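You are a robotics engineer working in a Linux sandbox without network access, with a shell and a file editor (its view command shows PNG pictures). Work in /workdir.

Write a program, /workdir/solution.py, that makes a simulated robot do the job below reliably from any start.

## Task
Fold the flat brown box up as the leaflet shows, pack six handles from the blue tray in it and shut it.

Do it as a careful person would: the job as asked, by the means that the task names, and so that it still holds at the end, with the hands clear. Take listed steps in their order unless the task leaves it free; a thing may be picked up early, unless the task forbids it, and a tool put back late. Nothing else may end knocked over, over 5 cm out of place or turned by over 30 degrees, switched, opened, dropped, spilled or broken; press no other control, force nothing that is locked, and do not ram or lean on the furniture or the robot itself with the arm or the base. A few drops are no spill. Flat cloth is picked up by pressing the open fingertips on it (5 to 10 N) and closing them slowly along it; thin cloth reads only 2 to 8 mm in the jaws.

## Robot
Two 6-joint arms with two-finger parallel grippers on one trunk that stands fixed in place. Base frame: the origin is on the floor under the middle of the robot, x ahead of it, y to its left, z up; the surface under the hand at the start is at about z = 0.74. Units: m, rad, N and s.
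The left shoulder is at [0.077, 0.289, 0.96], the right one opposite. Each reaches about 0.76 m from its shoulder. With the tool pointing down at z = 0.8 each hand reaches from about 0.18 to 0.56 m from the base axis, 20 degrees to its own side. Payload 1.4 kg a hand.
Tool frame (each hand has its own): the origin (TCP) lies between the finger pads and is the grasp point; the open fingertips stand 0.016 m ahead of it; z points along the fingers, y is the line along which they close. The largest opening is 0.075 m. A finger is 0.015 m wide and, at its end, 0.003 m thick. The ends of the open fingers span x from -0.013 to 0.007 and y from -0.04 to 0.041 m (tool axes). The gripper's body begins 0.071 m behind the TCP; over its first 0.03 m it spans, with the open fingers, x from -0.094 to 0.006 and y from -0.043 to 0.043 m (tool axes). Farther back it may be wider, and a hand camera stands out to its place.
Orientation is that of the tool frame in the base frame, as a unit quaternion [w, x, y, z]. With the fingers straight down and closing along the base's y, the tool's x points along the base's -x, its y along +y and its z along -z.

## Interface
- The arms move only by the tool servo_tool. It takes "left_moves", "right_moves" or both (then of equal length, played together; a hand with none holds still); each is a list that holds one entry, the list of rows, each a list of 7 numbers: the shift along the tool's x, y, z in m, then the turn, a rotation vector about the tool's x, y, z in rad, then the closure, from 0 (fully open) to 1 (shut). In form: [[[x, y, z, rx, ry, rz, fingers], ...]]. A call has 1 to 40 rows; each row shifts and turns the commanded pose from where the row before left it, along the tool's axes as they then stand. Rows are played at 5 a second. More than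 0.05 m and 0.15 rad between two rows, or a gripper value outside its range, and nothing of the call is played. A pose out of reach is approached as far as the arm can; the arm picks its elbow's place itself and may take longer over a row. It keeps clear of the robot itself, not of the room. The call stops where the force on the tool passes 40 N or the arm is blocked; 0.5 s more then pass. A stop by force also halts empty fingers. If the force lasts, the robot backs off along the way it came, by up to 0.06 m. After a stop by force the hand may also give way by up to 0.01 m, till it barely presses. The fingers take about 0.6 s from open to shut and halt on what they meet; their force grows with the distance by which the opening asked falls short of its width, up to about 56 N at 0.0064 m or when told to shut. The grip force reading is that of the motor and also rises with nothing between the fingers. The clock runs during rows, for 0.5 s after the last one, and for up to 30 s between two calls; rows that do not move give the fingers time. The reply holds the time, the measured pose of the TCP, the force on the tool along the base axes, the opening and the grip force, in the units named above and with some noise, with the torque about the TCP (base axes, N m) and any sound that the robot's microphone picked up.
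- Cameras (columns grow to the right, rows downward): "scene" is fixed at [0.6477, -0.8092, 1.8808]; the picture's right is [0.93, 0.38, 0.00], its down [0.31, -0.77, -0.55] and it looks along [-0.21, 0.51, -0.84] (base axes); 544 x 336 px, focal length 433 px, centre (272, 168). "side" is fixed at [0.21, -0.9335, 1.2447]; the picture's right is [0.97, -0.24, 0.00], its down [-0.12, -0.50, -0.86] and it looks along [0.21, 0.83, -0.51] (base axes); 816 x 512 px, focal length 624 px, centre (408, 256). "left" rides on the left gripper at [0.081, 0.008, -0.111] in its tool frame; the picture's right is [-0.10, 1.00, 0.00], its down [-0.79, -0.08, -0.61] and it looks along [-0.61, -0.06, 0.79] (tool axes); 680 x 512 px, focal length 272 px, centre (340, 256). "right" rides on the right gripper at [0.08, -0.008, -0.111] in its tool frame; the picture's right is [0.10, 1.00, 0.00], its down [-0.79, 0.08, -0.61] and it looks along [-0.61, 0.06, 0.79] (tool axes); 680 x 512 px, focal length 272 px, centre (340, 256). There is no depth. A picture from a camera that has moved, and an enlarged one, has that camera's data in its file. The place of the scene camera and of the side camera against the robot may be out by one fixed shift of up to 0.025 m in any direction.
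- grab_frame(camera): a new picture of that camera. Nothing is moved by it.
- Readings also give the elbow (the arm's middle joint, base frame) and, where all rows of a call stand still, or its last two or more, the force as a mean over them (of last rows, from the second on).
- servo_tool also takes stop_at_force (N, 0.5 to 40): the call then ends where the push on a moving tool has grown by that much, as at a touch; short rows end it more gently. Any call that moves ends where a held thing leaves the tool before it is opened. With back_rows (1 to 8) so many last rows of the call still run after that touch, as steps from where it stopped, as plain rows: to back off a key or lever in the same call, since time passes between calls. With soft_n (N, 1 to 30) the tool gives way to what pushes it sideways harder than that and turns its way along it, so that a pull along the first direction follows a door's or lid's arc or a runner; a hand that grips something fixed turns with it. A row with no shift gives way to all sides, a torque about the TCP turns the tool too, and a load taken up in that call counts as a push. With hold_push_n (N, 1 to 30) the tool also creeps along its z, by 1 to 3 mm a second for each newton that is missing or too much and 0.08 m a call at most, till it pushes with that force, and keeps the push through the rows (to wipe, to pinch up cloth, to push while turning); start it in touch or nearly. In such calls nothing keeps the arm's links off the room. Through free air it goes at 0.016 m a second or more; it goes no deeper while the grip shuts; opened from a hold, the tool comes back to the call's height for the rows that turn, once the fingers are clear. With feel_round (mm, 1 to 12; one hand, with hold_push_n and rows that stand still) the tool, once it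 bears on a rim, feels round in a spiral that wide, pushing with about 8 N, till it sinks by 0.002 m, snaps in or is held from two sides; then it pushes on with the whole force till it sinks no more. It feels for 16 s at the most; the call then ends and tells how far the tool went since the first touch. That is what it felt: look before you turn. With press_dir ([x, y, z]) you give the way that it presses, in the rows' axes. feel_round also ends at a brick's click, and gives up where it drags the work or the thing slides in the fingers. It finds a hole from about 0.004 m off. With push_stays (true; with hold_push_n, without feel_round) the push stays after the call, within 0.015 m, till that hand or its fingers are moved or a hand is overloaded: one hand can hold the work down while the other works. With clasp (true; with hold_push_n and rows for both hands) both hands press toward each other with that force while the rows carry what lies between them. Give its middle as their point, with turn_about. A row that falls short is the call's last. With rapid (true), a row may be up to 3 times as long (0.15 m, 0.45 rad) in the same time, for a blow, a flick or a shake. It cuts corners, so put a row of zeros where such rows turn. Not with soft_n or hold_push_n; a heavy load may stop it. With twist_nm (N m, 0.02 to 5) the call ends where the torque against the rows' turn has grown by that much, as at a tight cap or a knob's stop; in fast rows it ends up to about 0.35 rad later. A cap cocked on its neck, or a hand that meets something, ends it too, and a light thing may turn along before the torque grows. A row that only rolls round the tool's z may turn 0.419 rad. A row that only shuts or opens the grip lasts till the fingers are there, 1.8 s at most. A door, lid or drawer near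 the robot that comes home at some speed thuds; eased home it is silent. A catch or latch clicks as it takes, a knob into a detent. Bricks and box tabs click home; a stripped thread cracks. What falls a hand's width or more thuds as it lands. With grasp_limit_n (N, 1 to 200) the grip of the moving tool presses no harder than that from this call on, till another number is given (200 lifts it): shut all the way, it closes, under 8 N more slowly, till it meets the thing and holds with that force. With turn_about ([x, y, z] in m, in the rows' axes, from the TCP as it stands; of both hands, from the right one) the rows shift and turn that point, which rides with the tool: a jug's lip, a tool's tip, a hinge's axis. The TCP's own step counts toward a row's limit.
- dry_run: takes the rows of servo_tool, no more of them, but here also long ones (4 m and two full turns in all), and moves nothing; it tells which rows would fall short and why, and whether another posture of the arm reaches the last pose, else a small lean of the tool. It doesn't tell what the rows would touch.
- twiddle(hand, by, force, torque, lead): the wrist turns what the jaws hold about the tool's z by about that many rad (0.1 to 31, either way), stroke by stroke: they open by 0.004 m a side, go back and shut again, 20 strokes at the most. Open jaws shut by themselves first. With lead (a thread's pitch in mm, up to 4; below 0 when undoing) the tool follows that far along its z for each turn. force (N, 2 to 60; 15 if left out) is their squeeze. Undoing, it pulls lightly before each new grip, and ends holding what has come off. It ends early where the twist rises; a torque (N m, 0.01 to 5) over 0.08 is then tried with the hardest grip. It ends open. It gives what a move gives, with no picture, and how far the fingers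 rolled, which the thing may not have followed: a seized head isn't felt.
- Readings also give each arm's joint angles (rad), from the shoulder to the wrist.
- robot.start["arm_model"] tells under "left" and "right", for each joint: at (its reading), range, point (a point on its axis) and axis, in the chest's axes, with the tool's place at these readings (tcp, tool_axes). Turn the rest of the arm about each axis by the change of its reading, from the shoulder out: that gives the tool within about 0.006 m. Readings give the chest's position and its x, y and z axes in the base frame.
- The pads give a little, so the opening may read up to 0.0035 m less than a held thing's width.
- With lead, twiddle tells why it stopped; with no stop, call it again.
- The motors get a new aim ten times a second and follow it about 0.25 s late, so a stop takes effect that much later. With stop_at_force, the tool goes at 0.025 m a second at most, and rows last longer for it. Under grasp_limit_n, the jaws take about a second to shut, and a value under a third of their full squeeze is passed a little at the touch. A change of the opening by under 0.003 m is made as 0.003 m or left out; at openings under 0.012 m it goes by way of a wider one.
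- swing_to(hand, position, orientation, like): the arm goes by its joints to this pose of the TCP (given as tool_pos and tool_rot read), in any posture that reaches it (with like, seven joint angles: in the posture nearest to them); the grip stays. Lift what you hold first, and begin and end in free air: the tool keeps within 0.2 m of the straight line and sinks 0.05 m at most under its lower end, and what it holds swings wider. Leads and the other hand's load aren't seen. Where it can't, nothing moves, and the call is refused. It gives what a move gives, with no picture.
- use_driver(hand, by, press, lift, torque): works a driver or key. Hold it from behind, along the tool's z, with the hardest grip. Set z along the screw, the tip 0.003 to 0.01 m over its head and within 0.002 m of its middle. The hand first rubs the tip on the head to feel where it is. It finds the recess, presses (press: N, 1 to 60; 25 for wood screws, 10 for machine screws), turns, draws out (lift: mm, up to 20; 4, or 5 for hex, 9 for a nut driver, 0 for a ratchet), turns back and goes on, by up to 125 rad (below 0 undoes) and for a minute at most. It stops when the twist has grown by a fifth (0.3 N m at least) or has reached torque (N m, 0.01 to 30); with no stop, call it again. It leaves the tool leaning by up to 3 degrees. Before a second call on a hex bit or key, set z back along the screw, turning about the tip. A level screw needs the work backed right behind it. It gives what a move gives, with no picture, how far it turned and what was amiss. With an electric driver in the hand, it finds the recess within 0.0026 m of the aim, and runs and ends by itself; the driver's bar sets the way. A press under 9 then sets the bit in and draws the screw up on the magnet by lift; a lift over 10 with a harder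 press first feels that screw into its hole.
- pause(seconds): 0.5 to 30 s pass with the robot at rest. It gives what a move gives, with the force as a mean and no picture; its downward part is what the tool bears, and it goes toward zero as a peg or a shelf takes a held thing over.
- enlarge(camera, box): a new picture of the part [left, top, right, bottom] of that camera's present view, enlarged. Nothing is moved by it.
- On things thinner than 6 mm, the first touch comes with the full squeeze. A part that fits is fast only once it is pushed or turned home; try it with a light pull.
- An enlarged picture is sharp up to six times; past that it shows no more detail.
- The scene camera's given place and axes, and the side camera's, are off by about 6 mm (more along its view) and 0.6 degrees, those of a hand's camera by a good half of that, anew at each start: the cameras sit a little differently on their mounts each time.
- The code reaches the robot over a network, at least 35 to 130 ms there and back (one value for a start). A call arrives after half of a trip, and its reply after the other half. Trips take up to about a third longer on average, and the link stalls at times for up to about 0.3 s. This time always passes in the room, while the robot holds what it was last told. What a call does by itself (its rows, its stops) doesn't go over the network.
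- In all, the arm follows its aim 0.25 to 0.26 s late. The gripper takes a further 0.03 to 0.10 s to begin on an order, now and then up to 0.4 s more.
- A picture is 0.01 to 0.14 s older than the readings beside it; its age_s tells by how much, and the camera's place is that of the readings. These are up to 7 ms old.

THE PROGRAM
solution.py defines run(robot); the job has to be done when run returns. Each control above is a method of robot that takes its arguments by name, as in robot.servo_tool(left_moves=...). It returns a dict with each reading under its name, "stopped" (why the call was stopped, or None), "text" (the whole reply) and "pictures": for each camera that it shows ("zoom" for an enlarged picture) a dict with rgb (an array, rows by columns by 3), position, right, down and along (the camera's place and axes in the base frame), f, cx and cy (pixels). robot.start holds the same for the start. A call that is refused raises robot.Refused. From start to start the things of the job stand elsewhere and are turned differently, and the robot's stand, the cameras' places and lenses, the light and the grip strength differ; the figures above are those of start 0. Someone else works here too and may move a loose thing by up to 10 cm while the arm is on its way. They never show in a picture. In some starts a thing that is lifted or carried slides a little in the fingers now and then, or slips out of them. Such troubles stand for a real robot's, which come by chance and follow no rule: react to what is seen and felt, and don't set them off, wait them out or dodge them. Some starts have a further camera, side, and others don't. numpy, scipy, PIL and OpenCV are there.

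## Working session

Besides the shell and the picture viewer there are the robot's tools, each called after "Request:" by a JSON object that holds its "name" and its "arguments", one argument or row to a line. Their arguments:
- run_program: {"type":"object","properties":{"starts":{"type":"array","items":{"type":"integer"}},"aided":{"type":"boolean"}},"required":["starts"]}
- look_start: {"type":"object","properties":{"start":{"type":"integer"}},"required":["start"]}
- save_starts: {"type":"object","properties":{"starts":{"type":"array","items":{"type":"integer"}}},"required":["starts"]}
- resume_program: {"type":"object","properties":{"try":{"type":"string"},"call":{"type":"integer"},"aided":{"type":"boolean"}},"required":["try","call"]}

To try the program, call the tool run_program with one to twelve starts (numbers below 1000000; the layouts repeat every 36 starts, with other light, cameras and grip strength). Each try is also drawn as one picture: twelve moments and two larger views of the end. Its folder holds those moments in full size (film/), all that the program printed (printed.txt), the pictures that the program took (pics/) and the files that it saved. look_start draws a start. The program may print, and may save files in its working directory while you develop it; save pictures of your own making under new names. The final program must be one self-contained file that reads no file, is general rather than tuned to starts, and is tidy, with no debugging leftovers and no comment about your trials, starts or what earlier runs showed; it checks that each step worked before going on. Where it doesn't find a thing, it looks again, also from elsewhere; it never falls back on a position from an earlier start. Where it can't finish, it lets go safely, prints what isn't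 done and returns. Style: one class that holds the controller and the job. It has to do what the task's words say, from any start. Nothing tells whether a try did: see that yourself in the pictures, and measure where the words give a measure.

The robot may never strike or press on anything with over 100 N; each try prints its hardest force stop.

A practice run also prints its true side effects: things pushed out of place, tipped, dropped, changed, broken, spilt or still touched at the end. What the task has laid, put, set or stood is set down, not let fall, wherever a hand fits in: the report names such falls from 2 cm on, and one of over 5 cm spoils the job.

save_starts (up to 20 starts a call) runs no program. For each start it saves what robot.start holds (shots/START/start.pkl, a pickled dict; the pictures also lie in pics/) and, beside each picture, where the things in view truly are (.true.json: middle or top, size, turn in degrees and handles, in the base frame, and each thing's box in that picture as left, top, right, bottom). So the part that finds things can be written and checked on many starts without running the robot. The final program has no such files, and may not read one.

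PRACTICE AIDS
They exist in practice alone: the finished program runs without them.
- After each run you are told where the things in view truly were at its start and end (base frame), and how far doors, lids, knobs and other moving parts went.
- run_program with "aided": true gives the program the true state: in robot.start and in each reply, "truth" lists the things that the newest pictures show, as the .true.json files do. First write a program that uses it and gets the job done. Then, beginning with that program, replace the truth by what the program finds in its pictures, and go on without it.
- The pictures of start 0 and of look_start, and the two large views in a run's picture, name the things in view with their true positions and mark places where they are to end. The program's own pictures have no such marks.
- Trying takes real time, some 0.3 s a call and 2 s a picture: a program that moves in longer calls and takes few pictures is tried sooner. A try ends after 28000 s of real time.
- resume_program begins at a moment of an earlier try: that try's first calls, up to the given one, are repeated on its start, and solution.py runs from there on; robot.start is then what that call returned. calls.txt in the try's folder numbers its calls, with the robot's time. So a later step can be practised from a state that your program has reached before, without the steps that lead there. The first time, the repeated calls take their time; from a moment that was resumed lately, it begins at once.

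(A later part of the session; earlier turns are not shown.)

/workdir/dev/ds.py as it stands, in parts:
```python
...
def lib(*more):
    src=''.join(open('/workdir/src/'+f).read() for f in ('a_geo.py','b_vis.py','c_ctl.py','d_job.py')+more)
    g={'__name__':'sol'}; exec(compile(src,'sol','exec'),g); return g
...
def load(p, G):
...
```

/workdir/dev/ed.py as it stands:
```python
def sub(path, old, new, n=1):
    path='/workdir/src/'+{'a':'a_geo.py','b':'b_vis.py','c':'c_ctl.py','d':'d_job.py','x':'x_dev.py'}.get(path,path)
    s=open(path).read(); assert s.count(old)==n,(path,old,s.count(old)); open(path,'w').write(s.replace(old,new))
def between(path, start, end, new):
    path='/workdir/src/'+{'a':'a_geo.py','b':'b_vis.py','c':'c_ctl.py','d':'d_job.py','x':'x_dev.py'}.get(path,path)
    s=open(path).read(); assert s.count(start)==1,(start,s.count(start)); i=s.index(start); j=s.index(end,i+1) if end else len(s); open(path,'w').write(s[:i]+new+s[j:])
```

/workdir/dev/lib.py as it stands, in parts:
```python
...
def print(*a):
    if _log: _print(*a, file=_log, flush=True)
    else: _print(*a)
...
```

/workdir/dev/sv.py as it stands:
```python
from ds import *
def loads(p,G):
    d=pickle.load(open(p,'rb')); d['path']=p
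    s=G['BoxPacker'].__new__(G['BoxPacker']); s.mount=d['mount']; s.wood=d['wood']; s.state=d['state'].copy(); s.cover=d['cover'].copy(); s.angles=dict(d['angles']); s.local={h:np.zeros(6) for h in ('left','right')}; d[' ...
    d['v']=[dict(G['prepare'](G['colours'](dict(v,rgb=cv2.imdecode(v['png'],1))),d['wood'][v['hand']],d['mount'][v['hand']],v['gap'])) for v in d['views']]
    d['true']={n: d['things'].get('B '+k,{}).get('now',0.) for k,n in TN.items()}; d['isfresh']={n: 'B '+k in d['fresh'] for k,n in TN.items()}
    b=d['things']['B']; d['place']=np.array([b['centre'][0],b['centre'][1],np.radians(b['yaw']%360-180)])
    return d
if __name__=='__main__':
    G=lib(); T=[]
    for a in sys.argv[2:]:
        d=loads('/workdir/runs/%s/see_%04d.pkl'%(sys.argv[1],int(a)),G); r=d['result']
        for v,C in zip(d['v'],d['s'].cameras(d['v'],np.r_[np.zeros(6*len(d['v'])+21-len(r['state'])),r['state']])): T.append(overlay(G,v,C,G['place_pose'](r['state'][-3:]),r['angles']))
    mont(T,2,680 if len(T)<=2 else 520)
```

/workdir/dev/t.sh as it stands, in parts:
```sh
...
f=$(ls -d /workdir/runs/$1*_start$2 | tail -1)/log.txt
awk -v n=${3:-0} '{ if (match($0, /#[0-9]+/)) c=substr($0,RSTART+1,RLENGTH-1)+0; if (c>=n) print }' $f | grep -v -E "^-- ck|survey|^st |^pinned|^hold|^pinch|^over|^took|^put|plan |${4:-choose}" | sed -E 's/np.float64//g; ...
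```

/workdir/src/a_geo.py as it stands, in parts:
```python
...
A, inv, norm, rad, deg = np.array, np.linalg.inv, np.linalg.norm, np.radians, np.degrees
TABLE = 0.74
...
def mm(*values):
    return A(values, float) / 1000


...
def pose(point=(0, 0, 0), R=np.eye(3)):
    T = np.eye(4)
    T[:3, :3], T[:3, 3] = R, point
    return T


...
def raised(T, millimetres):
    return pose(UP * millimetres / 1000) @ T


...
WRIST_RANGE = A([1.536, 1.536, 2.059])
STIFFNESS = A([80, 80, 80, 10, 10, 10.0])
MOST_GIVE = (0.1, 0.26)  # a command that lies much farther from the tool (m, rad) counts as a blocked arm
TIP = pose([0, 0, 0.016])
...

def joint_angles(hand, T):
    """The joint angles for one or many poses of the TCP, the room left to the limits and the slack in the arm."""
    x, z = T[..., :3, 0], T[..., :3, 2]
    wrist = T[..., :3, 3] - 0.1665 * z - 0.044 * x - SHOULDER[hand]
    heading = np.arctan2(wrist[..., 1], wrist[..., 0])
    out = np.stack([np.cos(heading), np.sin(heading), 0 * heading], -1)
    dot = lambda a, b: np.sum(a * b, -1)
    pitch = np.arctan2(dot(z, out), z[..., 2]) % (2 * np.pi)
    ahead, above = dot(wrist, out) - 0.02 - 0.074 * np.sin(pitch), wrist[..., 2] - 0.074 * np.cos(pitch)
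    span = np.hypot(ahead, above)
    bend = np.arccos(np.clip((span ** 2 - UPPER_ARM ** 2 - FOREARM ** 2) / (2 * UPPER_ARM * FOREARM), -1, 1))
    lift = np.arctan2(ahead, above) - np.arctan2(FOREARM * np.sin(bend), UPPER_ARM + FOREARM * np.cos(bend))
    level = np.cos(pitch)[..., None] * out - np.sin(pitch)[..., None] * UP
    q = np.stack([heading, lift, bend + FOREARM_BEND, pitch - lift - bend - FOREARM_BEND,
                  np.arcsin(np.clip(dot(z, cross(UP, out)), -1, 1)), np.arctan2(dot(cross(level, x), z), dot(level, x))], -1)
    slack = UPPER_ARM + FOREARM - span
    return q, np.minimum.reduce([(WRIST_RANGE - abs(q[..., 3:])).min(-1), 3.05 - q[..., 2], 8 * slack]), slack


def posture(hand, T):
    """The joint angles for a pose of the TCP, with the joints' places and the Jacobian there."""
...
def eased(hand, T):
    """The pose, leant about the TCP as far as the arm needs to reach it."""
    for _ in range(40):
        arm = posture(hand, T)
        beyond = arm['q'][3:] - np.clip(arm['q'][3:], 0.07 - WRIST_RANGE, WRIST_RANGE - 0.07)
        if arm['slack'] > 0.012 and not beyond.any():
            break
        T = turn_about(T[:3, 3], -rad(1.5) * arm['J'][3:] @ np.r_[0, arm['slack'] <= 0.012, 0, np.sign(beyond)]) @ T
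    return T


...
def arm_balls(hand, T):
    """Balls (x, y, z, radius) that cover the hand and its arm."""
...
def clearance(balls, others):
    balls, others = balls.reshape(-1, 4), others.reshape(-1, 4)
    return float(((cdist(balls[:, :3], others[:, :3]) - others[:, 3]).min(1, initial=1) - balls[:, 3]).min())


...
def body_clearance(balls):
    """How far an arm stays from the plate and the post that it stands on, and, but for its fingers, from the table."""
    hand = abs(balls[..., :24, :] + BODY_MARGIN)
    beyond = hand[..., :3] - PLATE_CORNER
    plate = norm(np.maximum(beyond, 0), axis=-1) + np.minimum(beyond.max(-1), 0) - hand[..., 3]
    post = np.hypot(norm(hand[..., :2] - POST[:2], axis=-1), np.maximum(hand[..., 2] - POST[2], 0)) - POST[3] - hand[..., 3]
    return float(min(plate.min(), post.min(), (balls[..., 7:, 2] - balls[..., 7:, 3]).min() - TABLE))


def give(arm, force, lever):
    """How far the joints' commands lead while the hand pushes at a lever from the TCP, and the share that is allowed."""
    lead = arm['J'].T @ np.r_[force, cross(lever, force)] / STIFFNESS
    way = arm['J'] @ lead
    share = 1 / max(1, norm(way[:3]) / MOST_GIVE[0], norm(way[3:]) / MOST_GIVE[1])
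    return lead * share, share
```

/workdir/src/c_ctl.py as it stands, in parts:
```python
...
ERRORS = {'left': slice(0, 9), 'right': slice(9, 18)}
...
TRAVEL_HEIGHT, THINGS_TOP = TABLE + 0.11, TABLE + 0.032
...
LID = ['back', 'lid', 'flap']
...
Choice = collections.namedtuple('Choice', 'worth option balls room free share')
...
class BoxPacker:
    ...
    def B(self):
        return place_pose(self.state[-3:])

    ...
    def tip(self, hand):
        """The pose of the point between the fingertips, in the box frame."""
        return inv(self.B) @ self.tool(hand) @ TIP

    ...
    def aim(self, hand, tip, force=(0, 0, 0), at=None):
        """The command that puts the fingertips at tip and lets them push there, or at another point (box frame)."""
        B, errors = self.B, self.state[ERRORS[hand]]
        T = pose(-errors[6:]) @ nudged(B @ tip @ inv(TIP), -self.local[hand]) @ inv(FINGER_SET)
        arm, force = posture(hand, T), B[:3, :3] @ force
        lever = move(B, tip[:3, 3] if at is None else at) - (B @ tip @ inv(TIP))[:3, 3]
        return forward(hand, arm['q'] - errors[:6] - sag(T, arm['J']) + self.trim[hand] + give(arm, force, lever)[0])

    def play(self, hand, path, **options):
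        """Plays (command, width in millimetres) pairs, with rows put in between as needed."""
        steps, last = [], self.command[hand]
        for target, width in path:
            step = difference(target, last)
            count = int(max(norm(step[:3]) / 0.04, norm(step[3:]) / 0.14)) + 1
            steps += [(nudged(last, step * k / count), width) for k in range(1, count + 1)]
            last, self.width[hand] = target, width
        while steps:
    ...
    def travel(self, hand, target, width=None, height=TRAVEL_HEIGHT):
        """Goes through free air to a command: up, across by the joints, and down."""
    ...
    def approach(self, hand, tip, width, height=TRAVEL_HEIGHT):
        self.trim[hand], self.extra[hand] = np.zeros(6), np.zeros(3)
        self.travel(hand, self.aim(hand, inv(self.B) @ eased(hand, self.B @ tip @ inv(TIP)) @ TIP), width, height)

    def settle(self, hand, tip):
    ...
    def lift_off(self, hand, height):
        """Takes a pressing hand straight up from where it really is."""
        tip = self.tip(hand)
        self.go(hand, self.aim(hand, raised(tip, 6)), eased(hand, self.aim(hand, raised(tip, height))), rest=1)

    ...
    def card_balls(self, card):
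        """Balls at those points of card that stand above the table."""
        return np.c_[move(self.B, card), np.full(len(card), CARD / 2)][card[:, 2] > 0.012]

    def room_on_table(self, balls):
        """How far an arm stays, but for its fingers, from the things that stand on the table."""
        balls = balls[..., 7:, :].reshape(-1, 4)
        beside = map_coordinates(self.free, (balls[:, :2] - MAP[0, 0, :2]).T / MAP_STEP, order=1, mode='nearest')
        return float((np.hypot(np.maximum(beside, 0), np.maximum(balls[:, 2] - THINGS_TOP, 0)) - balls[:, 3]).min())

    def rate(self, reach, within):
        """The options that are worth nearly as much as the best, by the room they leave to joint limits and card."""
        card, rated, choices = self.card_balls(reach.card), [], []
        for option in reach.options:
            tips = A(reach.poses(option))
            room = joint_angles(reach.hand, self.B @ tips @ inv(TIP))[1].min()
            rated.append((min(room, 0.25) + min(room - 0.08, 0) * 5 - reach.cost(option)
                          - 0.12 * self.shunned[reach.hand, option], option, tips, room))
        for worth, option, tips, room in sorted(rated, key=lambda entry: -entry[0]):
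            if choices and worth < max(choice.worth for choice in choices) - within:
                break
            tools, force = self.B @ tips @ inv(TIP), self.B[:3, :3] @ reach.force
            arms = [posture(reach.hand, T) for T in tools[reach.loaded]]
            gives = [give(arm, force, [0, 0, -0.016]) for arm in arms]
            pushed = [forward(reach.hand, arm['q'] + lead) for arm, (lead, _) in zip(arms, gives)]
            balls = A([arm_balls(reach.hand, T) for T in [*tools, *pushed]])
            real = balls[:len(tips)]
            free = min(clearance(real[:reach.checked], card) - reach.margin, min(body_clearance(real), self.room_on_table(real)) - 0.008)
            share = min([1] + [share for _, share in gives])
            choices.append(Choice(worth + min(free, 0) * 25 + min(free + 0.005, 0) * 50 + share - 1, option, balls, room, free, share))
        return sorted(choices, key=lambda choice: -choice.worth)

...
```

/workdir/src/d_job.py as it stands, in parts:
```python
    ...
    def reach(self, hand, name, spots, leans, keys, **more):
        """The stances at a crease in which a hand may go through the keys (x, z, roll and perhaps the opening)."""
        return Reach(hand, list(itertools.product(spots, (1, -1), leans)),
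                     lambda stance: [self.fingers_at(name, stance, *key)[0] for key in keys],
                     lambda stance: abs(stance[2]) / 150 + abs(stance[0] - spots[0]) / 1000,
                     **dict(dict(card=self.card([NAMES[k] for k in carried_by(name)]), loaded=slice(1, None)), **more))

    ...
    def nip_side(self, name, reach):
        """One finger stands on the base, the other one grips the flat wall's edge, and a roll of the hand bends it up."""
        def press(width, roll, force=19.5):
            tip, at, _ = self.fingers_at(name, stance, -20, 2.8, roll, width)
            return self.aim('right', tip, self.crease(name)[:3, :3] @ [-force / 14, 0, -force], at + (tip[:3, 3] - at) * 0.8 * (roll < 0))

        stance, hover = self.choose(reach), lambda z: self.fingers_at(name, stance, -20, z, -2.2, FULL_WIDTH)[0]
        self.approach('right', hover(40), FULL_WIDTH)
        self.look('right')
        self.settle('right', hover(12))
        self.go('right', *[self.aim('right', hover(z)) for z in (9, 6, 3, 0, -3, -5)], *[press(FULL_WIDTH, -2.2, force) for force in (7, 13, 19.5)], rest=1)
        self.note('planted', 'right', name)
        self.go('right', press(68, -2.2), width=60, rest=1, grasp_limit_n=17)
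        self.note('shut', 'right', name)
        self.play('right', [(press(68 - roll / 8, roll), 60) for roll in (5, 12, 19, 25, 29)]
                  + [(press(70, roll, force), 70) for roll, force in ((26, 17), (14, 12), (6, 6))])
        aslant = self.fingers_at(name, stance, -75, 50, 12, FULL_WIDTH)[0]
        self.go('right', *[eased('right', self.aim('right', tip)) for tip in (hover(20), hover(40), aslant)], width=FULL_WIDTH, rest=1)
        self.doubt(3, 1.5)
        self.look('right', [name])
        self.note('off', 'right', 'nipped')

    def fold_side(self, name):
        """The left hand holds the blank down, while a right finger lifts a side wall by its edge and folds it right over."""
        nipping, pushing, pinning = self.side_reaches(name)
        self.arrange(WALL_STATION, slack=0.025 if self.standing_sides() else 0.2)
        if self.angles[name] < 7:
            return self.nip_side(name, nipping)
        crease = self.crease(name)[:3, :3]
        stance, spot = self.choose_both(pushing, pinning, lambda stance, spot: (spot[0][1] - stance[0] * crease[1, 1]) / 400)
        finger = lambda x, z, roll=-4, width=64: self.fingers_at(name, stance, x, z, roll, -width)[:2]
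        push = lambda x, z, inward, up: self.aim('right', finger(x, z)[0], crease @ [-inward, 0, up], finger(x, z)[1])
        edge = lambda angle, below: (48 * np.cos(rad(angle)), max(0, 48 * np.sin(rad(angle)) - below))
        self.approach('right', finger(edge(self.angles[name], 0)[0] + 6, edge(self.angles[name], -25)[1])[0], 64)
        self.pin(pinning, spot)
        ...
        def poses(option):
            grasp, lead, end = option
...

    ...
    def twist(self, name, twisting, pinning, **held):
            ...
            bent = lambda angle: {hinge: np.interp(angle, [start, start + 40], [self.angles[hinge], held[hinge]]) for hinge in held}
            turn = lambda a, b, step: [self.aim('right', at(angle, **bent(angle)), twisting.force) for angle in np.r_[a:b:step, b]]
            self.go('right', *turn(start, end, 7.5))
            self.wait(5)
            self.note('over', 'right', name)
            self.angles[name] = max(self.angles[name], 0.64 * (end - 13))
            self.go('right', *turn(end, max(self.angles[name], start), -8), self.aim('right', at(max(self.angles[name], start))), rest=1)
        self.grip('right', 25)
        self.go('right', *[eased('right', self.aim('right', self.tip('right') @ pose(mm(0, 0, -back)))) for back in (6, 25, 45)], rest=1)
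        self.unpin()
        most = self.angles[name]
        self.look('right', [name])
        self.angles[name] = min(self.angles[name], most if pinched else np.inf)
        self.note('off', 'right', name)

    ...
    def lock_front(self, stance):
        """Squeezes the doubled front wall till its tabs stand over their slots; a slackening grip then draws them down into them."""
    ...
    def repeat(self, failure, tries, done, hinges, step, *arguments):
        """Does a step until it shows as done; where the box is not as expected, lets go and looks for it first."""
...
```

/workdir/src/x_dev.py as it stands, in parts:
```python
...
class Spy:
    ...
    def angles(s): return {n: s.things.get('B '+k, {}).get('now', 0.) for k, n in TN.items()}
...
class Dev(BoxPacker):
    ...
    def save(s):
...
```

```bash
cd /workdir/dev; cat > t_z.py <<'E'
from sv import *
G=lib(); globals().update(G)
for p in sorted(glob.glob('/workdir/runs/089_*/see_*.pkl')):
    d=pickle.load(open(p,'rb')); r=d['result']; v=d['views'][-1]; h=v['hand']; q,room,slack=joint_angles(h,v['tool'])
    if slack<0.018 and len(d['views'])==1:
        st=r['state']; print(p[18:25],p[-8:-4],h[0],'slack %.0f'%(slack*1000),np.round(deg(q)),'sh %.2f'%r['share'],'local',np.round(st[-27:-24]*1000,1),np.round(np.degrees(st[-24:-21]),1),'moved',np.round((st[-3:]-d['state'][-3:])*[1000,1000,57]))
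E
python3 t_z.py; python3 - <<'E'
import pickle,glob
p=sorted(glob.glob('/workdir/shots/*/start.pkl'))[0]; d=pickle.load(open(p,'rb'))
for j in d['arm_model']['left']['joints'] if 'joints' in d['arm_model']['left'] else d['arm_model']['left'].items(): print(j)
E
```

```text
start0/ 0376 l slack 16 [-48.  63.  43.  65.   5. -22.] sh 0.68 local [-0.   0.   0.5] [-0.2 -0.1  0. ] moved [ 8. -3. -0.]
start0/ 0456 l slack 17 [-44.  62.  43.  64.   4. -18.] sh 0.44 local [-0.  -0.   0.5] [-0.1  0.  -0. ] moved [ 0.  3. -1.]
start0/ 0586 l slack 10 [-43.  65.  37.  68.   4. -17.] sh 0.62 local [-0.1  0.5  0.4] [-0.2 -0.  -0.1] moved [ 0. -1. -0.]
start0/ 0739 l slack 15 [-46.  64.  42.  53.  10. -20.] sh 0.75 local [-0.2  0.1  0.4] [-0.1 -0.1 -0.1] moved [ 0. -0.  0.]
start1/ 0012 l slack 15 [-30.  61.  42.  45. -20. -23.] sh 0.97 local [ 0. -0.  0.] [-0. -0.  0.] moved [-0.  0. -0.]
start1/ 0014 l slack 10 [-31.  65.  36.  54. -26.  47.] sh 0.96 local [-0.1  0.4  0.2] [-0.1  0.   0. ] moved [0. 0. 0.]
start1/ 0043 l slack 14 [-29.  72.  40.  43. -25. -67.] sh 0.92 local [0.  0.3 0. ] [0.1 0.  0.1] moved [-0. -1. -0.]
start1/ 0326 l slack 18 [-43.  62.  44.  64.   2. -15.] sh 0.63 local [ 0.  -0.   0.7] [-0.2 -0.2 -0. ] moved [ 8. -4. -1.]
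start10 0014 l slack 10 [-43.  63.  36.  65. -22.  37.] sh 0.97 local [-0.1  0.4 -0.1] [0.1 0.1 0. ] moved [0. 0. 0.]
start10 0334 l slack 0 [-51.  77.  17.  79.   5. -22.] sh 0.31 local [-0. -0. -0.] [ 0.1 -0.1  0. ] moved [-21.  15.  -1.]
start13 0005 r slack 16 [16. 56. 42. 78. -1. 28.] sh 0.94 local [-0.5 -0.1  0.3] [ 0.1 -0.1  0.1] moved [-1.  5.  1.]
start13 0012 l slack 16 [-29.  60.  43.  47. -21. -18.] sh 0.98 local [0. 0. 0.] [ 0.  0. -0.] moved [-0. -1.  0.]
start13 0014 l slack 16 [-30.  61.  42.  54. -26.  50.] sh 0.99 local [0.1 0.4 0.2] [0.  0.  0.1] moved [-0.  0.  0.]
start2/ 0012 l slack 17 [-30.  60.  43.  46. -21. -21.] sh 0.97 local [0. 0. 0.] [ 0.  -0.   0.1] moved [ 0. -0. -0.]
start2/ 0014 l slack 10 [-31.  64.  37.  56. -28.  51.] sh 0.99 local [0.1 0.8 0.3] [-0.1  0.   0.1] moved [-0.  0.  0.]
start4/ 0311 l slack 10 [-44.  65.  36.  70.   4. -12.] sh 0.73 local [-0.  -0.  -0.4] [ 0.  0. -0.] moved [-5.  5. -1.]
start4/ 0377 l slack 2 [-50.  74.  23.  77.   7. -17.] sh 0.45 local [-0.   0.   0.1] [-0.  0. -0.] moved [-16.  14.  -3.]
start4/ 0521 l slack 2 [-46.  75.  23.  78.   4. -15.] sh 0.29 local [0.  0.  0.1] [-0.1 -0.1 -0. ] moved [-5. -1. -4.]
start4/ 0611 l slack 2 [-47.  74.  23.  78.   4. -15.] sh 0.39 local [ 0.  -0.   0.3] [-0.2  0.1  0. ] moved [-2.  3. -4.]
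start6/ 0043 l slack 12 [-40.  68.  39.  57.  -9. -19.] sh 0.97 local [-0.9  0.6  0.6] [-0.1 -0.1 -0.3] moved [ 1. -2.  0.]
start6/ 0254 l slack 15 [-39.  66.  42.  69.  -7.   2.] sh 0.95 local [ 0.5  0.6 -0. ] [-0.  -0.1 -0.1] moved [-1. -2.  1.]
start6/ 0401 l slack 5 [-43.  70.  29.  74.   5. -17.] sh 0.32 local [-0.  -0.   0.1] [-0. -0. -0.] moved [-8. 10.  1.]
start6/ 0468 l slack 0 [-43.  76.  18.  79.   5. -17.] sh 0.37 local [ 0. -0.  0.] [-0.1  0.1  0. ] moved [-56.  39.  -1.]
start6/ 0535 l slack 11 [-46.  68.  37.  71. -20.  67.] sh 0.80 local [-0.  -0.  -0.5] [0.2 0.1 0. ] moved [ 1. -4.  0.]
start6/ 0554 l slack 18 [-42.  66.  44.  54. -12. -23.] sh 0.65 local [-0.7  0.2  0.8] [ 0.  -0.3 -0.5] moved [1. 0. 0.]
start6/ 0576 l slack 17 [-46.  66.  43.  54. -11.  19.] sh 0.85 local [-0.1  0.3  0.3] [ 0.1 -0.4 -0.3] moved [-0. -1.  0.]
start6/ 0596 l slack 17 [-42.  67.  43.  54. -12. -24.] sh 0.65 local [-0.7  0.4  0.8] [ 0.1  0.1 -0.4] moved [ 1. -1. -0.]
start6/ 0630 l slack 6 [-55.  71.  31.  51.  19. -27.] sh 0.31 local [0.  0.  1.1] [ 0.1 -0.3 -0. ] moved [-17.   4.   3.]
start6/ 0661 l slack 5 [-54.  72.  30.  52.  19. -27.] sh 0.33 local [0.  0.  1.2] [ 0.1 -0.4  0. ] moved [-17.   3.   2.]
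start6/ 0714 l slack 15 [-54.  66.  42.  45.  18. -25.] sh 0.83 local [-0.5  0.3  0.3] [-0.1 -0.2 -0.1] moved [ 1. -0.  0.]
start8/ 0012 l slack 16 [-36.  60.  42.  53. -20. -25.] sh 0.97 local [-0.  0.  0.] [ 0. -0.  0.] moved [ 0. -0. -0.]
start8/ 0014 l slack 9 [-37.  64.  36.  62. -25.  45.] sh 0.98 local [0.3 0.7 0.4] [-0.1  0.1  0.1] moved [-0. -0.  0.]
start8/ 0335 l slack 0 [-47.  76.  15.  76.   3. -20.] sh 0.41 local [0.  0.  0.2] [-0.1 -0.1  0. ] moved [-1.  7. -1.]
start8/ 0410 l slack 9 [-43.  66.  35.  66.   2. -15.] sh 0.46 local [-0.  -0.   0.3] [ 0. -0. -0.] moved [27.  3. 13.]
start8/ 0487 l slack 18 [-44.  62.  44.  62.   3. -18.] sh 0.69 local [0.  0.  0.4] [-0.1 -0.1  0. ] moved [ 9. -1.  0.]
start9/ 0012 l slack 18 [-33.  59.  44.  61. -21. -11.] sh 0.95 local [0. 0. 0.] [0.1 0.  0. ] moved [-0. -1. -0.]
('at', [0.5716, 0.32568, 0.0, 1.55299, 1.26414, 1.56713, 0.56863])
('range', [[-2.58309, 3.01942], [-1.53589, 2.05949], [0.0, 0.0], [0.03491, 3.05433], [-1.53589, 1.53589], [0.03491, 3.10669], [-2.05949, 2.05949]])
('point', [[0.06, 0.3, -0.0409], [0.0768, 0.2892, 0.0], [0.0768, 0.2892, 0.0], [0.1478, 0.2435, 0.2501], [0.3595, 0.1073, 0.2331], [0.3927, 0.086, 0.159], [0.3593, 0.1073, 0.1238]])
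('axis', [[0.0, 0.0, -1.0], [0.5409, 0.8411, 0.0], [0.0, 0.0, 0.0], [0.5409, 0.8411, 0.0], [0.5409, 0.8411, 0.0], [0.8411, -0.5409, -0.0011], [0.003, 0.0025, 1.0]])
('slides', [False, False, False, False, False, False, False])
('tcp', [0.315, 0.1071, -0.0071])
('tool_axes', [[-1.0, 0.0029, 0.003], [0.0029, 1.0, -0.0025], [-0.003, -0.0025, -1.0]])
```

View /workdir/runs/089_start6/film.png

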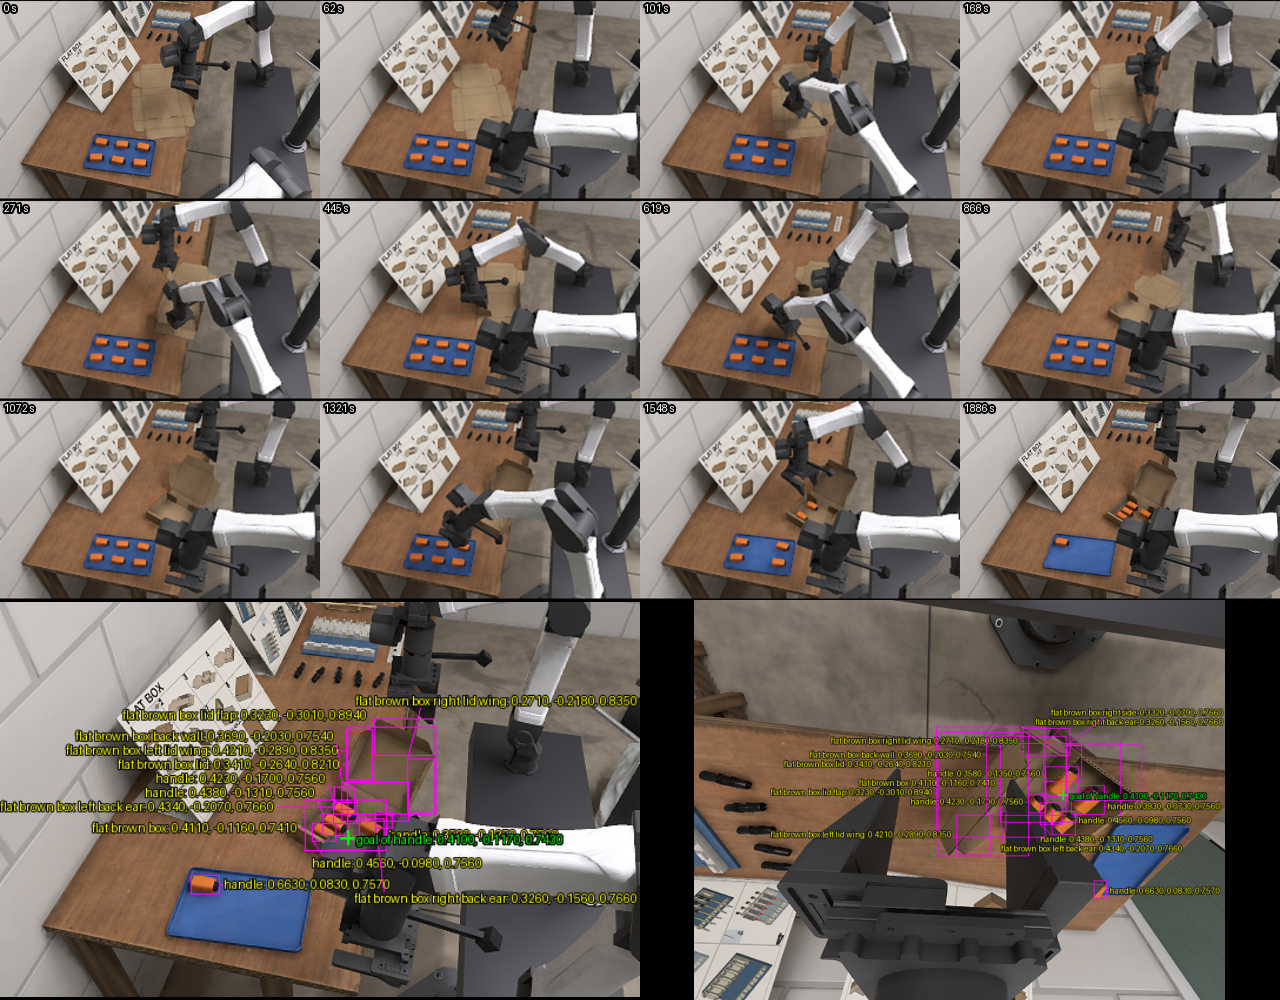

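```bash
cd /workdir; python3 - <<'E'
import sys; sys.path.insert(0,'/workdir/dev')
from ed import *
sub('a','''def joint_angles(hand, T):
    """The joint angles for one or many poses of the TCP, the room left to the limits and the slack in the arm."""''','''def joint_angles(hand, T, offsets=0):
    """The joint angles for one or many poses of the TCP, the room left to the limits and the slack in the arm."""''')
sub('a','''dot(level, x))], -1)
''','''dot(level, x))], -1) - offsets
''')
sub('a',"3.05 - q[..., 2], 8 * slack]), slack","3.05 - q[..., 2], 8 * slack - 0.03]), slack")
sub('a',"if arm['slack'] > 0.012 and","if arm['slack'] > LEAST_SLACK and")
sub('a',"arm['slack'] <= 0.012","arm['slack'] <= LEAST_SLACK")
sub('a',"STIFFNESS = A(","LEAST_SLACK = 0.016  # nearer to full stretch, the readings no longer tell where the hand is\nSTIFFNESS = A(")
sub('a','''stands on, and, but for its fingers, from the table."""''','''stands on."""''')
sub('a',"return float(min(plate.min(), post.min(), (balls[..., 7:, 2] - balls[..., 7:, 3]).min() - TABLE))","return float(min(plate.min(), post.min()))")
sub('c','''from the things that stand on the table."""''','''from the table and the things that stand on it."""''')
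sub('c',"        return float((np.hypot(np.maximum(beside, 0), np.maximum(balls[:, 2] - THINGS_TOP, 0)) - balls[:, 3]).min())",
"""        things = np.hypot(np.maximum(beside, 0), np.maximum(balls[:, 2] - THINGS_TOP, 0))
        return float((np.minimum(things, balls[:, 2] - TABLE) - balls[:, 3]).min())""")
between('c','        card, rated, choices = self.card_balls(reach.card), [], []','            choices.append(Choice(','''        hand, card, rated, choices = reach.hand, self.card_balls(reach.card), [], []
        errors, force = self.state[ERRORS[hand]], self.B[:3, :3] @ reach.force
        for option in reach.options:
            tips = A(reach.poses(option))
            room = joint_angles(hand, pose(-errors[6:]) @ self.B @ tips @ inv(TIP), errors[:6])[1].min()
            rated.append((min(room, 0.25) + min(room - 0.08, 0) * 5 - reach.cost(option)
                          - 0.12 * self.shunned[hand, option], option, tips, room))
        for worth, option, tips, room in sorted(rated, key=lambda entry: -entry[0]):
            if choices and worth < max(choice.worth for choice in choices) - within:
                break
            tools = self.B @ tips @ inv(TIP)
            commands = [self.aim(hand, tip) for tip in tips] + [self.aim(hand, tip, reach.force) for tip in tips[reach.loaded]]
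            real, balls = (A([arm_balls(hand, T) for T in poses]) for poses in (tools, commands))
            free = min(clearance(real[:reach.checked], card) - reach.margin,
                       min(body_clearance(balls[:len(tips)]), self.room_on_table(real)) - 0.008)
            share = min([1] + [give(posture(hand, T), force, [0, 0, -0.016])[1] for T in tools[reach.loaded]])
''')
sub('c','''        self.travel(hand, self.aim(hand, inv(self.B) @ eased(hand, self.B @ tip @ inv(TIP)) @ TIP), width, height)
''','''        self.travel(hand, self.toward(hand, tip), width, height)
''')
sub('c','''    def play(self, hand, path, **options):''','''    def toward(self, hand, tip):
        """The command for a pose in free air, leant as far as the arm needs."""
        return eased(hand, self.aim(hand, inv(self.B) @ eased(hand, self.B @ tip @ inv(TIP)) @ TIP))

    def play(self, hand, path, **options):''')
sub('c',"eased(hand, self.aim(hand, raised(tip, height))), rest=1)","self.toward(hand, raised(tip, height)), rest=1)")
sub('d',"*[eased('right', self.aim('right', tip)) for tip in (hover(20), hover(40), aslant)]","*[self.toward('right', tip) for tip in (hover(20), hover(40), aslant)]")
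sub('d',"*[eased('right', self.aim('right', self.tip('right') @ pose(mm(0, 0, -back)))) for back in (6, 25, 45)]","*[self.toward('right', self.tip('right') @ pose(mm(0, 0, -back))) for back in (6, 25, 45)]")
sub('d',"if self.angles[name] < 7:","if self.angles[name] < 9:")
E
grep -n "def between" -A8 dev/ed.py; grep -n "Choice(" -B3 -A3 src/c_ctl.py | tail -12; cat dev/mock.py; nproc
```

```text
4:def between(path, start, end, new):
5-    path='/workdir/src/'+{'a':'a_geo.py','b':'b_vis.py','c':'c_ctl.py','d':'d_job.py','x':'x_dev.py'}.get(path,path)
6-    s=open(path).read(); assert s.count(start)==1,(start,s.count(start)); i=s.index(start); j=s.index(end,i+1) if end else len(s); open(path,'w').write(s[:i]+new+s[j:])
271-            free = min(clearance(real[:reach.checked], card) - reach.margin,
272-                       min(body_clearance(balls[:len(tips)]), self.room_on_table(real)) - 0.008)
273-            share = min([1] + [give(posture(hand, T), force, [0, 0, -0.016])[1] for T in tools[reach.loaded]])
274:            choices.append(Choice(worth + min(free, 0) * 25 + min(free + 0.005, 0) * 50 + share - 1, option, balls, room, free, share))
275-        return sorted(choices, key=lambda choice: -choice.worth)
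276-
277-    def choose(self, reach):
import sys,os,pickle,time
os.chdir('/tmp'); exec(open('/workdir/solution.py').read())
log=print
L=pickle.load(open('/workdir/dev/lay.pkl','rb'))
class Fake:
    class Refused(Exception): pass
    def __init__(s,i): s.start=pickle.load(open('/workdir/shots/%d/start.pkl'%i,'rb')); s.r=dict(s.start,stopped=None,text=''); s.n=s.rows=s.pics=0; s.low=2.2
    def servo_tool(s,**k):
        s.n+=1
        for h in HANDS:
            for row in k.get(h+'_moves',[[]])[0]:
                w,x,y,z=s.r[h+'_tool_rot']; T=pose(s.r[h+'_tool_pos'],Rotation.from_quat([x,y,z,w]).as_matrix())@pose(row[:3],rot(row[3:6])); s.rows+=1
                assert norm(row[:3])<=.05 and norm(row[3:6])<=.15
                r=posture(h,T)['room']
                if r<-0.1: s.bad=min(getattr(s,'bad',0),r)
                s.r[h+'_tool_pos']=T[:3,3]; s.r[h+'_tool_rot']=np.roll(Rotation.from_matrix(T[:3,:3]).as_quat(),1); s.r[h+'_finger_gap']=max(s.low,75*(1-row[6]))/1000
        return dict(s.r,text='click' if k.get('grasp_limit_n')==200 else '')
    def pause(s,**k): return dict(s.r)
    def grab_frame(s,camera): s.pics+=1; return s.start
class Mock(BoxPacker):
    def note(s,tag,hand=None,*w):
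        if getattr(s.robot,'bad',0): print('   OUT',s.step,tag,round(s.robot.bad,2)); s.robot.bad=0
        if tag=='choose':
            r,f=float(w[1].split()[1]),min(float(w[1].split()[3]),float((w[1].split()+[0,99])[5])-12)
            if r<0.14 or f<-4 or V: print('  ',s.step,hand,*w)
        elif tag in('arrange','tight','lost'): print('  ',s.step,tag,*w)
        elif tag=='plan' and (V or w[-1][0]<0.2): print('  ',*w)
    def repeat(s,f,t,done,hinges,step,*a): s.step=step.__name__+' '+str(a[0] if a and isinstance(a[0],str) else ''); super().repeat(f,t,done,hinges,step,*a)
    def nip_side(s,name,reach): super().nip_side(name,reach); s.angles[name]=14
    def picture(s,hand):
        if hand not in s.mount: s.mount[hand]=inv(pose(s.robot.start[hand+'_tool_pos'],Rotation.from_quat(np.roll(s.robot.start[hand+'_tool_rot'],-1)).as_matrix()))@camera_pose(s.robot.start['pictures'][hand]); s.wood[hand]=wood_colour(colours(s.robot.start['pictures'][hand])); VIEW[hand]=super().picture(hand)
        s.robot.pics+=1; return dict(VIEW[hand],tool=s.measured(hand))
    def interpret(s,views,place,hinges,reaches):
        state=np.r_[np.zeros(6*len(views)),s.state]
        if s.step=='cal': state[-3:]=s.l['place']
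        return dict(state=state,cover=s.cover,angles=s.angles,share=.9,good=100,score=1,hinges=hinges)
    def survey(s):
        super().survey()
        l=s.l; P=MAP[...,:2].astype(np.float32); free=np.ones(MAP.shape[:2],np.uint8); cell=lambda Q: np.int32(((Q[:,:2]-MAP[0,0,:2])/MAP_STEP)[:,::-1])
        cv2.fillConvexPoly(free,cell(l['tray']),0); free[(MAP[...,0]>l['xmax']+0.012)&(MAP[...,1]<0.02)]=0; free[MAP[...,1]<-0.62]=0
        s.table_edge=min(.37,l['place'][0]-0.135); s.free=(cv2.distanceTransform(free,2,5)-cv2.distanceTransform(1-free,2,5))*MAP_STEP
    def pack_handle(s,h,slot):
        s.robot.low=26; super().pack_handle(h,slot); s.robot.low=2.2
        H[:]=[g for g in H if norm(g[:2]-h[:2])>.005]+[np.r_[move(s.B,mm(*slot,17)),s.state[-1]]]
find_handles=lambda view,C: list(H)
V=len(sys.argv)>2
for i in eval(sys.argv[1]):
    VIEW={}; r=Fake(i); d=Mock(r); d.l=L[i]; d.step='cal'; H=[np.r_[h[:3],rad(h[3]%180-90)] for h in L[i]['H']]; print(i,np.round(L[i]['place']*[1000,1000,57.3]))
    t=time.time(); exec(os.environ.get('DO','d.begin(); d.fold(); d.pack(); r.low=2; d.shut(); d.clear()')); print('   calls',r.n,'rows',r.rows,'pics',r.pics,'%.0f s'%(time.time()-t),flush=True)
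2
```

```bash
cd /workdir; sed -i "s#exec(open('/workdir/solution.py').read())#exec(''.join(open('/workdir/src/'+f).read() for f in ('a_geo.py','b_vis.py','c_ctl.py','d_job.py')))#" dev/mock.py; (OMP_NUM_THREADS=1 python3 dev/mock.py "[2,6,4]" > /tmp/mock1.txt 2>&1 &) ; cat > src/e11.py <<'E'
@guard
def run(robot):
    d = Dev(robot); d.quiet = ('follow',); d.shots = ('st', 'rim'); d.dump = False
    d.lock_front((10, 1, -12)); d.save()
    d.repeat('x', 2, lambda: d.angles['back'] > 25, LID, d.raise_lid)
E
bash src/b.sh x_dev.py e11.py
```

```text
(no output)
```

Request:
{"name": "resume_program", "arguments": {
  "try": "089_start0",
  "call": 339,
  "aided": true
}}

```text
start 0: the program ran to its end; ended at 837 s after 84 calls; force stops 0; side effects: none; picture: runs/092_start0/film.png
truly, at the start (base frame, m): flat brown box middle [0.385, -0.231, 0.741], turned -180.0 degrees; handle middle [0.368, 0.07, 0.757], turned 73.0 degrees; flat brown box inside top [0.385, -0.233, 0.743], turned -180.0 degrees; handle middle [0.399, 0.135, 0.757], turned 63.0 degrees; handle middle [0.445, 0.034, 0.757], turned 62.0 degrees; handle middle [0.476, 0.099, 0.757], turned 70.0 degrees; handle middle [0.553, 0.063, 0.757], turned 59.0 degrees; handle middle [0.522, -0.002, 0.757], turned 69.0 degrees; flat brown box right front ear middle [0.274, -0.13, 0.741], turned to -0.0 degrees (shut 90.0, open 0.0); flat brown box front wall middle [0.384, -0.131, 0.741], turned to -0.0 degrees (shut 90.0, open 0.0); flat brown box wall top middle [0.384, -0.103, 0.741], turned to -0.0 degrees (shut 90.0, open 0.0); flat brown box inner wall middle [0.384, -0.076, 0.741], turned to 0.0 degrees (shut 90.0, open 0.0); flat brown box right side middle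 [0.274, -0.232, 0.741], turned to 0.0 degrees (shut 90.0, open 0.0); blue tray middle [0.46, 0.066, 0.746], turned 65.0 degrees; flat brown box left front ear middle [0.495, -0.128, 0.741], turned to -0.0 degrees (shut 90.0, open 0.0); flat brown box right back ear middle [0.275, -0.332, 0.741], turned to 0.0 degrees (shut 90.0, open 0.0)
truly, at the end (base frame, m): flat brown box middle [0.415, -0.123, 0.741], turned 156.0 degrees; handle middle [0.368, 0.07, 0.757], turned 73.0 degrees; flat brown box inside top [0.414, -0.125, 0.743], turned 156.0 degrees; handle middle [0.399, 0.135, 0.757], turned 63.0 degrees; handle middle [0.445, 0.034, 0.757], turned 62.0 degrees; handle middle [0.476, 0.099, 0.757], turned 70.0 degrees; handle middle [0.553, 0.063, 0.757], turned 59.0 degrees; handle middle [0.522, -0.002, 0.757], turned 69.0 degrees; flat brown box lid flap middle [0.339, -0.293, 0.919], turned to 1.0 degrees (shut 90.0, open 0.0); flat brown box right lid wing middle [0.263, -0.215, 0.84], turned to 0.2 degrees (shut 90.0, open 0.0); flat brown box lid middle [0.355, -0.255, 0.838], turned to 20.8 degrees (shut 90.0, open 0.0); flat brown box wall top middle [0.445, -0.056, 0.79], turned to 81.1 degrees (shut 90.0, open 0.0); flat brown box left lid wing middle [0.446, -0.298, 0.84], turned to 0.1 degrees (shut 90.0, open 0.0); blue tray middle [0.46, 0.066, 0.746], turned 65.0 degrees; flat brown box right front ear middle [0.392, -0.033, 0.766], turned to 89.6 degrees (shut 90.0, open 0.0); flat brown box front wall middle [0.446, -0.053, 0.766], turned to 89.5 degrees (shut 90.0, open 0.0)
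truly, parts that move: flat brown box right front ear turns from 90 (shut) to 0 (open) degrees: -0 at the start, -0 to 95.1 on the way, 89.6 at the end; flat brown box front wall turns from 90 (shut) to 0 (open) degrees: -0 at the start, -0 to 90.7 on the way, 89.5 at the end; flat brown box wall top turns from 90 (shut) to 0 (open) degrees: -0 at the start, -0 to 98.7 on the way, 81.1 at the end; flat brown box inner wall turns from 90 (shut) to 0 (open) degrees: 0 at the start, 0 to 108.8 on the way, 98 at the end; flat brown box right side turns from 90 (shut) to 0 (open) degrees: 0 at the start, 0 to 91.2 on the way, 88.9 at the end; flat brown box left front ear turns from 90 (shut) to 0 (open) degrees: -0 at the start, -0 to 96.3 on the way, 89.6 at the end; flat brown box right back ear turns from 90 (shut) to 0 (open) degrees: 0 at the start, 0 to 91.7 on the way, 91.2 at the end; flat brown box left side turns from 90 (shut) to 0 (open) degrees: 91.3 at the start, 88.3 to 91.6 on the way, 91.3 at the end
```

```bash
cd /workdir; cat runs/092_start0/log.txt | cut -c1-150; sed 's/np.float64//g' /tmp/mock1.txt | cut -c1-150
```

```text
st      l #345 [-10 51 15|-10 76 15] F -2 1 6 gap 24.6 g 2 box 388 -140 -25 t0 front=91 rim=98 inner=56 fs=92 ns=91 ffe=92 nfe=92 fbe=91 nbe=92
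st      l #349 0 [-8 69 14|-8 77 14] F -2 1 15 gap 8.4 g 56 box 386 -152 -25 t0 rim=72 inner=109 fs=88 ns=88 ffe=90 nfe=90
st      l #351 18 0 [-8 69 14|-8 78 14] F -1 1 15 gap 8.9 g 20 box 386 -152 -25 t0 
   NOTE 352 heard: click, click
st      l #353 12 2 [-8 68 13|-8 78 13] F 0 0 15 gap 9.2 g 13 box 386 -152 -25 t0 rim=81 inner=100
off     l #356 [-16 42 72|-16 111 72] F -0 0 -1 gap 68.3 g 0 box 386 -152 -25 t0 
-- ck 356 real 19
   survey  0.23
   arrange  [ 385. -150.  -26.] [ 410. -120.  -26.]
   choose right ('far side', 0, -1, 0) room 0.55 free 13
hold    r #371 [86 -1 20|84 -1 20] F -1 -2 0 gap 2.2 g 56 
off     r #379 carried [ 410. -120.  -26.] [99 -2 70|69 -2 71] F -1 -1 -2 gap 30.0 g 0 box 411 -124 -25 t0 fs=91
   choose right (0, -1, -12) room 0.44 free -1 apart 27 share 1.00
   choose left ('front', 0, 1, -24) room 0.44 free 39 apart 27 share 1.00
   seen #383 l sh 0.57 good 81 moved -0 -0 0 err -1 4 -0.6 |
hold    l #386 [2 68 23|2 77 23] F 4 -1 2 gap 8.9 g 50 
st      r #394 [-0 -290 6] F 0 -1 -1  box 414 -124 -24 t0 back=6 lid=4
st      r #405 [0 -136 41] F -0 -3 0  box 414 -123 -24 t1 back=17 lid=39
   seen #423 l sh 0.82 good 220 moved 5 -0 1 err 0 3 -0.9 | back 41 lid 21 flap 2
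off     l #423 [-91 151 204|-27 188 204] F -2 -0 -1 gap 74.8 g 0 box 415 -123 -24 t0 inner=98 back=42 lid=21
-- ck 423 real 112
2 [ 499. -175.  -13.]
   fold_side near side left ((0, 84), (-15, 32), 225) room 0.10 free 15 apart 22 share 0.71
   fold_side far side arrange [ 499. -175.  -13.] [ 410. -200.    4.]
   fold_ear near back ear arrange [ 410. -200.    4.] [ 460. -200.    2.]
   raise_front  arrange [ 460. -200.    2.] [ 410. -220.    4.]
   roll_front  arrange [ 410. -220.    4.] [ 430. -160.  -26.]
   roll_front  left (10, 1, -12) room 0.10 free 48 apart 15 share 1.00
   raise_lid  arrange [ 428. -164.  -26.] [ 430. -130.  -26.]
   fold_wing far wing right (((107, -200), -1, 30), 10, 151) room 0.14 free -5 apart 44 share 1.00
   fold_wing near wing right (((-107, -231), -1, 30), 10, 151) room 0.19 free -5 apart 41 share 1.00
   fold_flap  right (((0, -284), -1, 66), 0, 100) room 0.16 free 15 apart -20 share 1.00
   fold_flap  left ((0, 15), (-15, 20), 180) room 0.13 free 2 apart -20 share 1.00
   [0.402 0.122 0.757 0.349] (37, -40) ((0.1071725294181618), 'left', ((0.3490658503988659), 0, 24), 36)
   calls 485 rows 3364 pics 112 73 s
```

```bash
cd /workdir; for s in 0 1 6 8 9 10 12 13; do grep -B6 "^off.* flap box\|^off.*flap \[" runs/089_start$s/log.txt | grep choose | sed 's/np.float64//g; s/   choose//' | tr '\n' ' ' | cut -c1-200; echo; done; grep -h survey runs/089_start2/log.txt | head -1; sleep 100; sed 's/np.float64//g' /tmp/mock1.txt | cut -c1-150 | tail -n +14
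```

```text
 right (((0, -284), -1, 78), 0, 100) room 0.08 free 15 apart 15 share 1.00  left ((-25, -5), (-28, 14), 225) room 0.84 free -2 apart 15 share 0.95 

 right (((0, -284), -1, 66), 0, 100) room 0.41 free 6 apart 23 share 1.00  left ((0, 15), (-15, 20), 180) room 0.25 free 2 apart 23 share 1.00 

 right (((0, -284), -1, 66), 0, 100) room 0.47 free 15 apart 26 share 1.00  left ((0, 15), (-15, 20), 180) room 0.29 free 3 apart 26 share 1.00 

 right (((0, -284), -1, 66), 0, 100) room 0.38 free 15 apart 12 share 1.00  left ((0, 15), (-15, 20), 180) room 0.26 free 2 apart 12 share 1.00 

 right (((0, -284), -1, 78), 0, 100) room 0.08 free 15 apart 16 share 1.00  left ((-25, -5), (-28, 14), 225) room 0.86 free -2 apart 16 share 0.95 

 left ((-25, 15), (-15, 20), 180) room 0.45 free 2 apart 28 share 1.00 

 right (((0, -284), -1, 78), 0, 100) room 0.28 free 15 apart 26 share 1.00  left ((-25, 15), (-15, 20), 180) room 0.42 free 2 apart 26 share 1.00 

 right (((0, -284), -1, 66), 0, 100) room 0.45 free 10 apart 23 share 1.00  left ((0, 15), (-15, 20), 180) room 0.34 free 3 apart 23 share 1.00 

   survey  0.325
   calls 485 rows 3364 pics 112 73 s
6 [ 475. -174.   19.]
   fold_side far side arrange [ 475. -174.   19.] [ 390. -190.    4.]
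   fold_ear near back ear arrange [ 390. -190.    4.] [ 440. -190.    4.]
   roll_front  arrange [ 440. -190.    4.] [ 410. -110.  -26.]
   fold_wing far wing right (((107, -200), -1, 30), 10, 151) room 0.20 free -5 apart 36 share 1.00
   fold_wing near wing right (((-107, -231), -1, 30), 20, 151) room 0.32 free -5 apart 42 share 1.00
   fold_flap  right (((0, -284), -1, 66), 0, 100) room 0.13 free -1 apart -23 share 1.00
   fold_flap  left ((0, 15), (-15, 20), 180) room 0.33 free 2 apart -23 share 1.00
   [0.663 0.083 0.757 0.035] (-37, -2) ((-0.05043859979493037), 'left', ((0.03490658503988659), -12, 43), 31)
   calls 467 rows 3279 pics 108 84 s
4 [368. -62. -18.]
   fold_side far side arrange [368. -62. -18.] [ 390. -190.    4.]
   roll_front  arrange [ 390. -190.    4.] [ 400. -110.  -26.]
   fold_wing far wing right (((107, -200), -1, 30), 10, 151) room 0.23 free -5 apart 35 share 1.00
   fold_wing near wing right (((-107, -231), -1, 30), 20, 151) room 0.32 free -5 apart 41 share 1.00
   fold_flap  right (((0, -284), -1, 78), 0, 100) room -0.00 free 15 apart -2 share 1.00
   fold_flap  left ((-25, 35), (-28, 14), 90) room 0.92 free -4 apart -2 share 0.98
   calls 453 rows 3168 pics 102 67 s
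```

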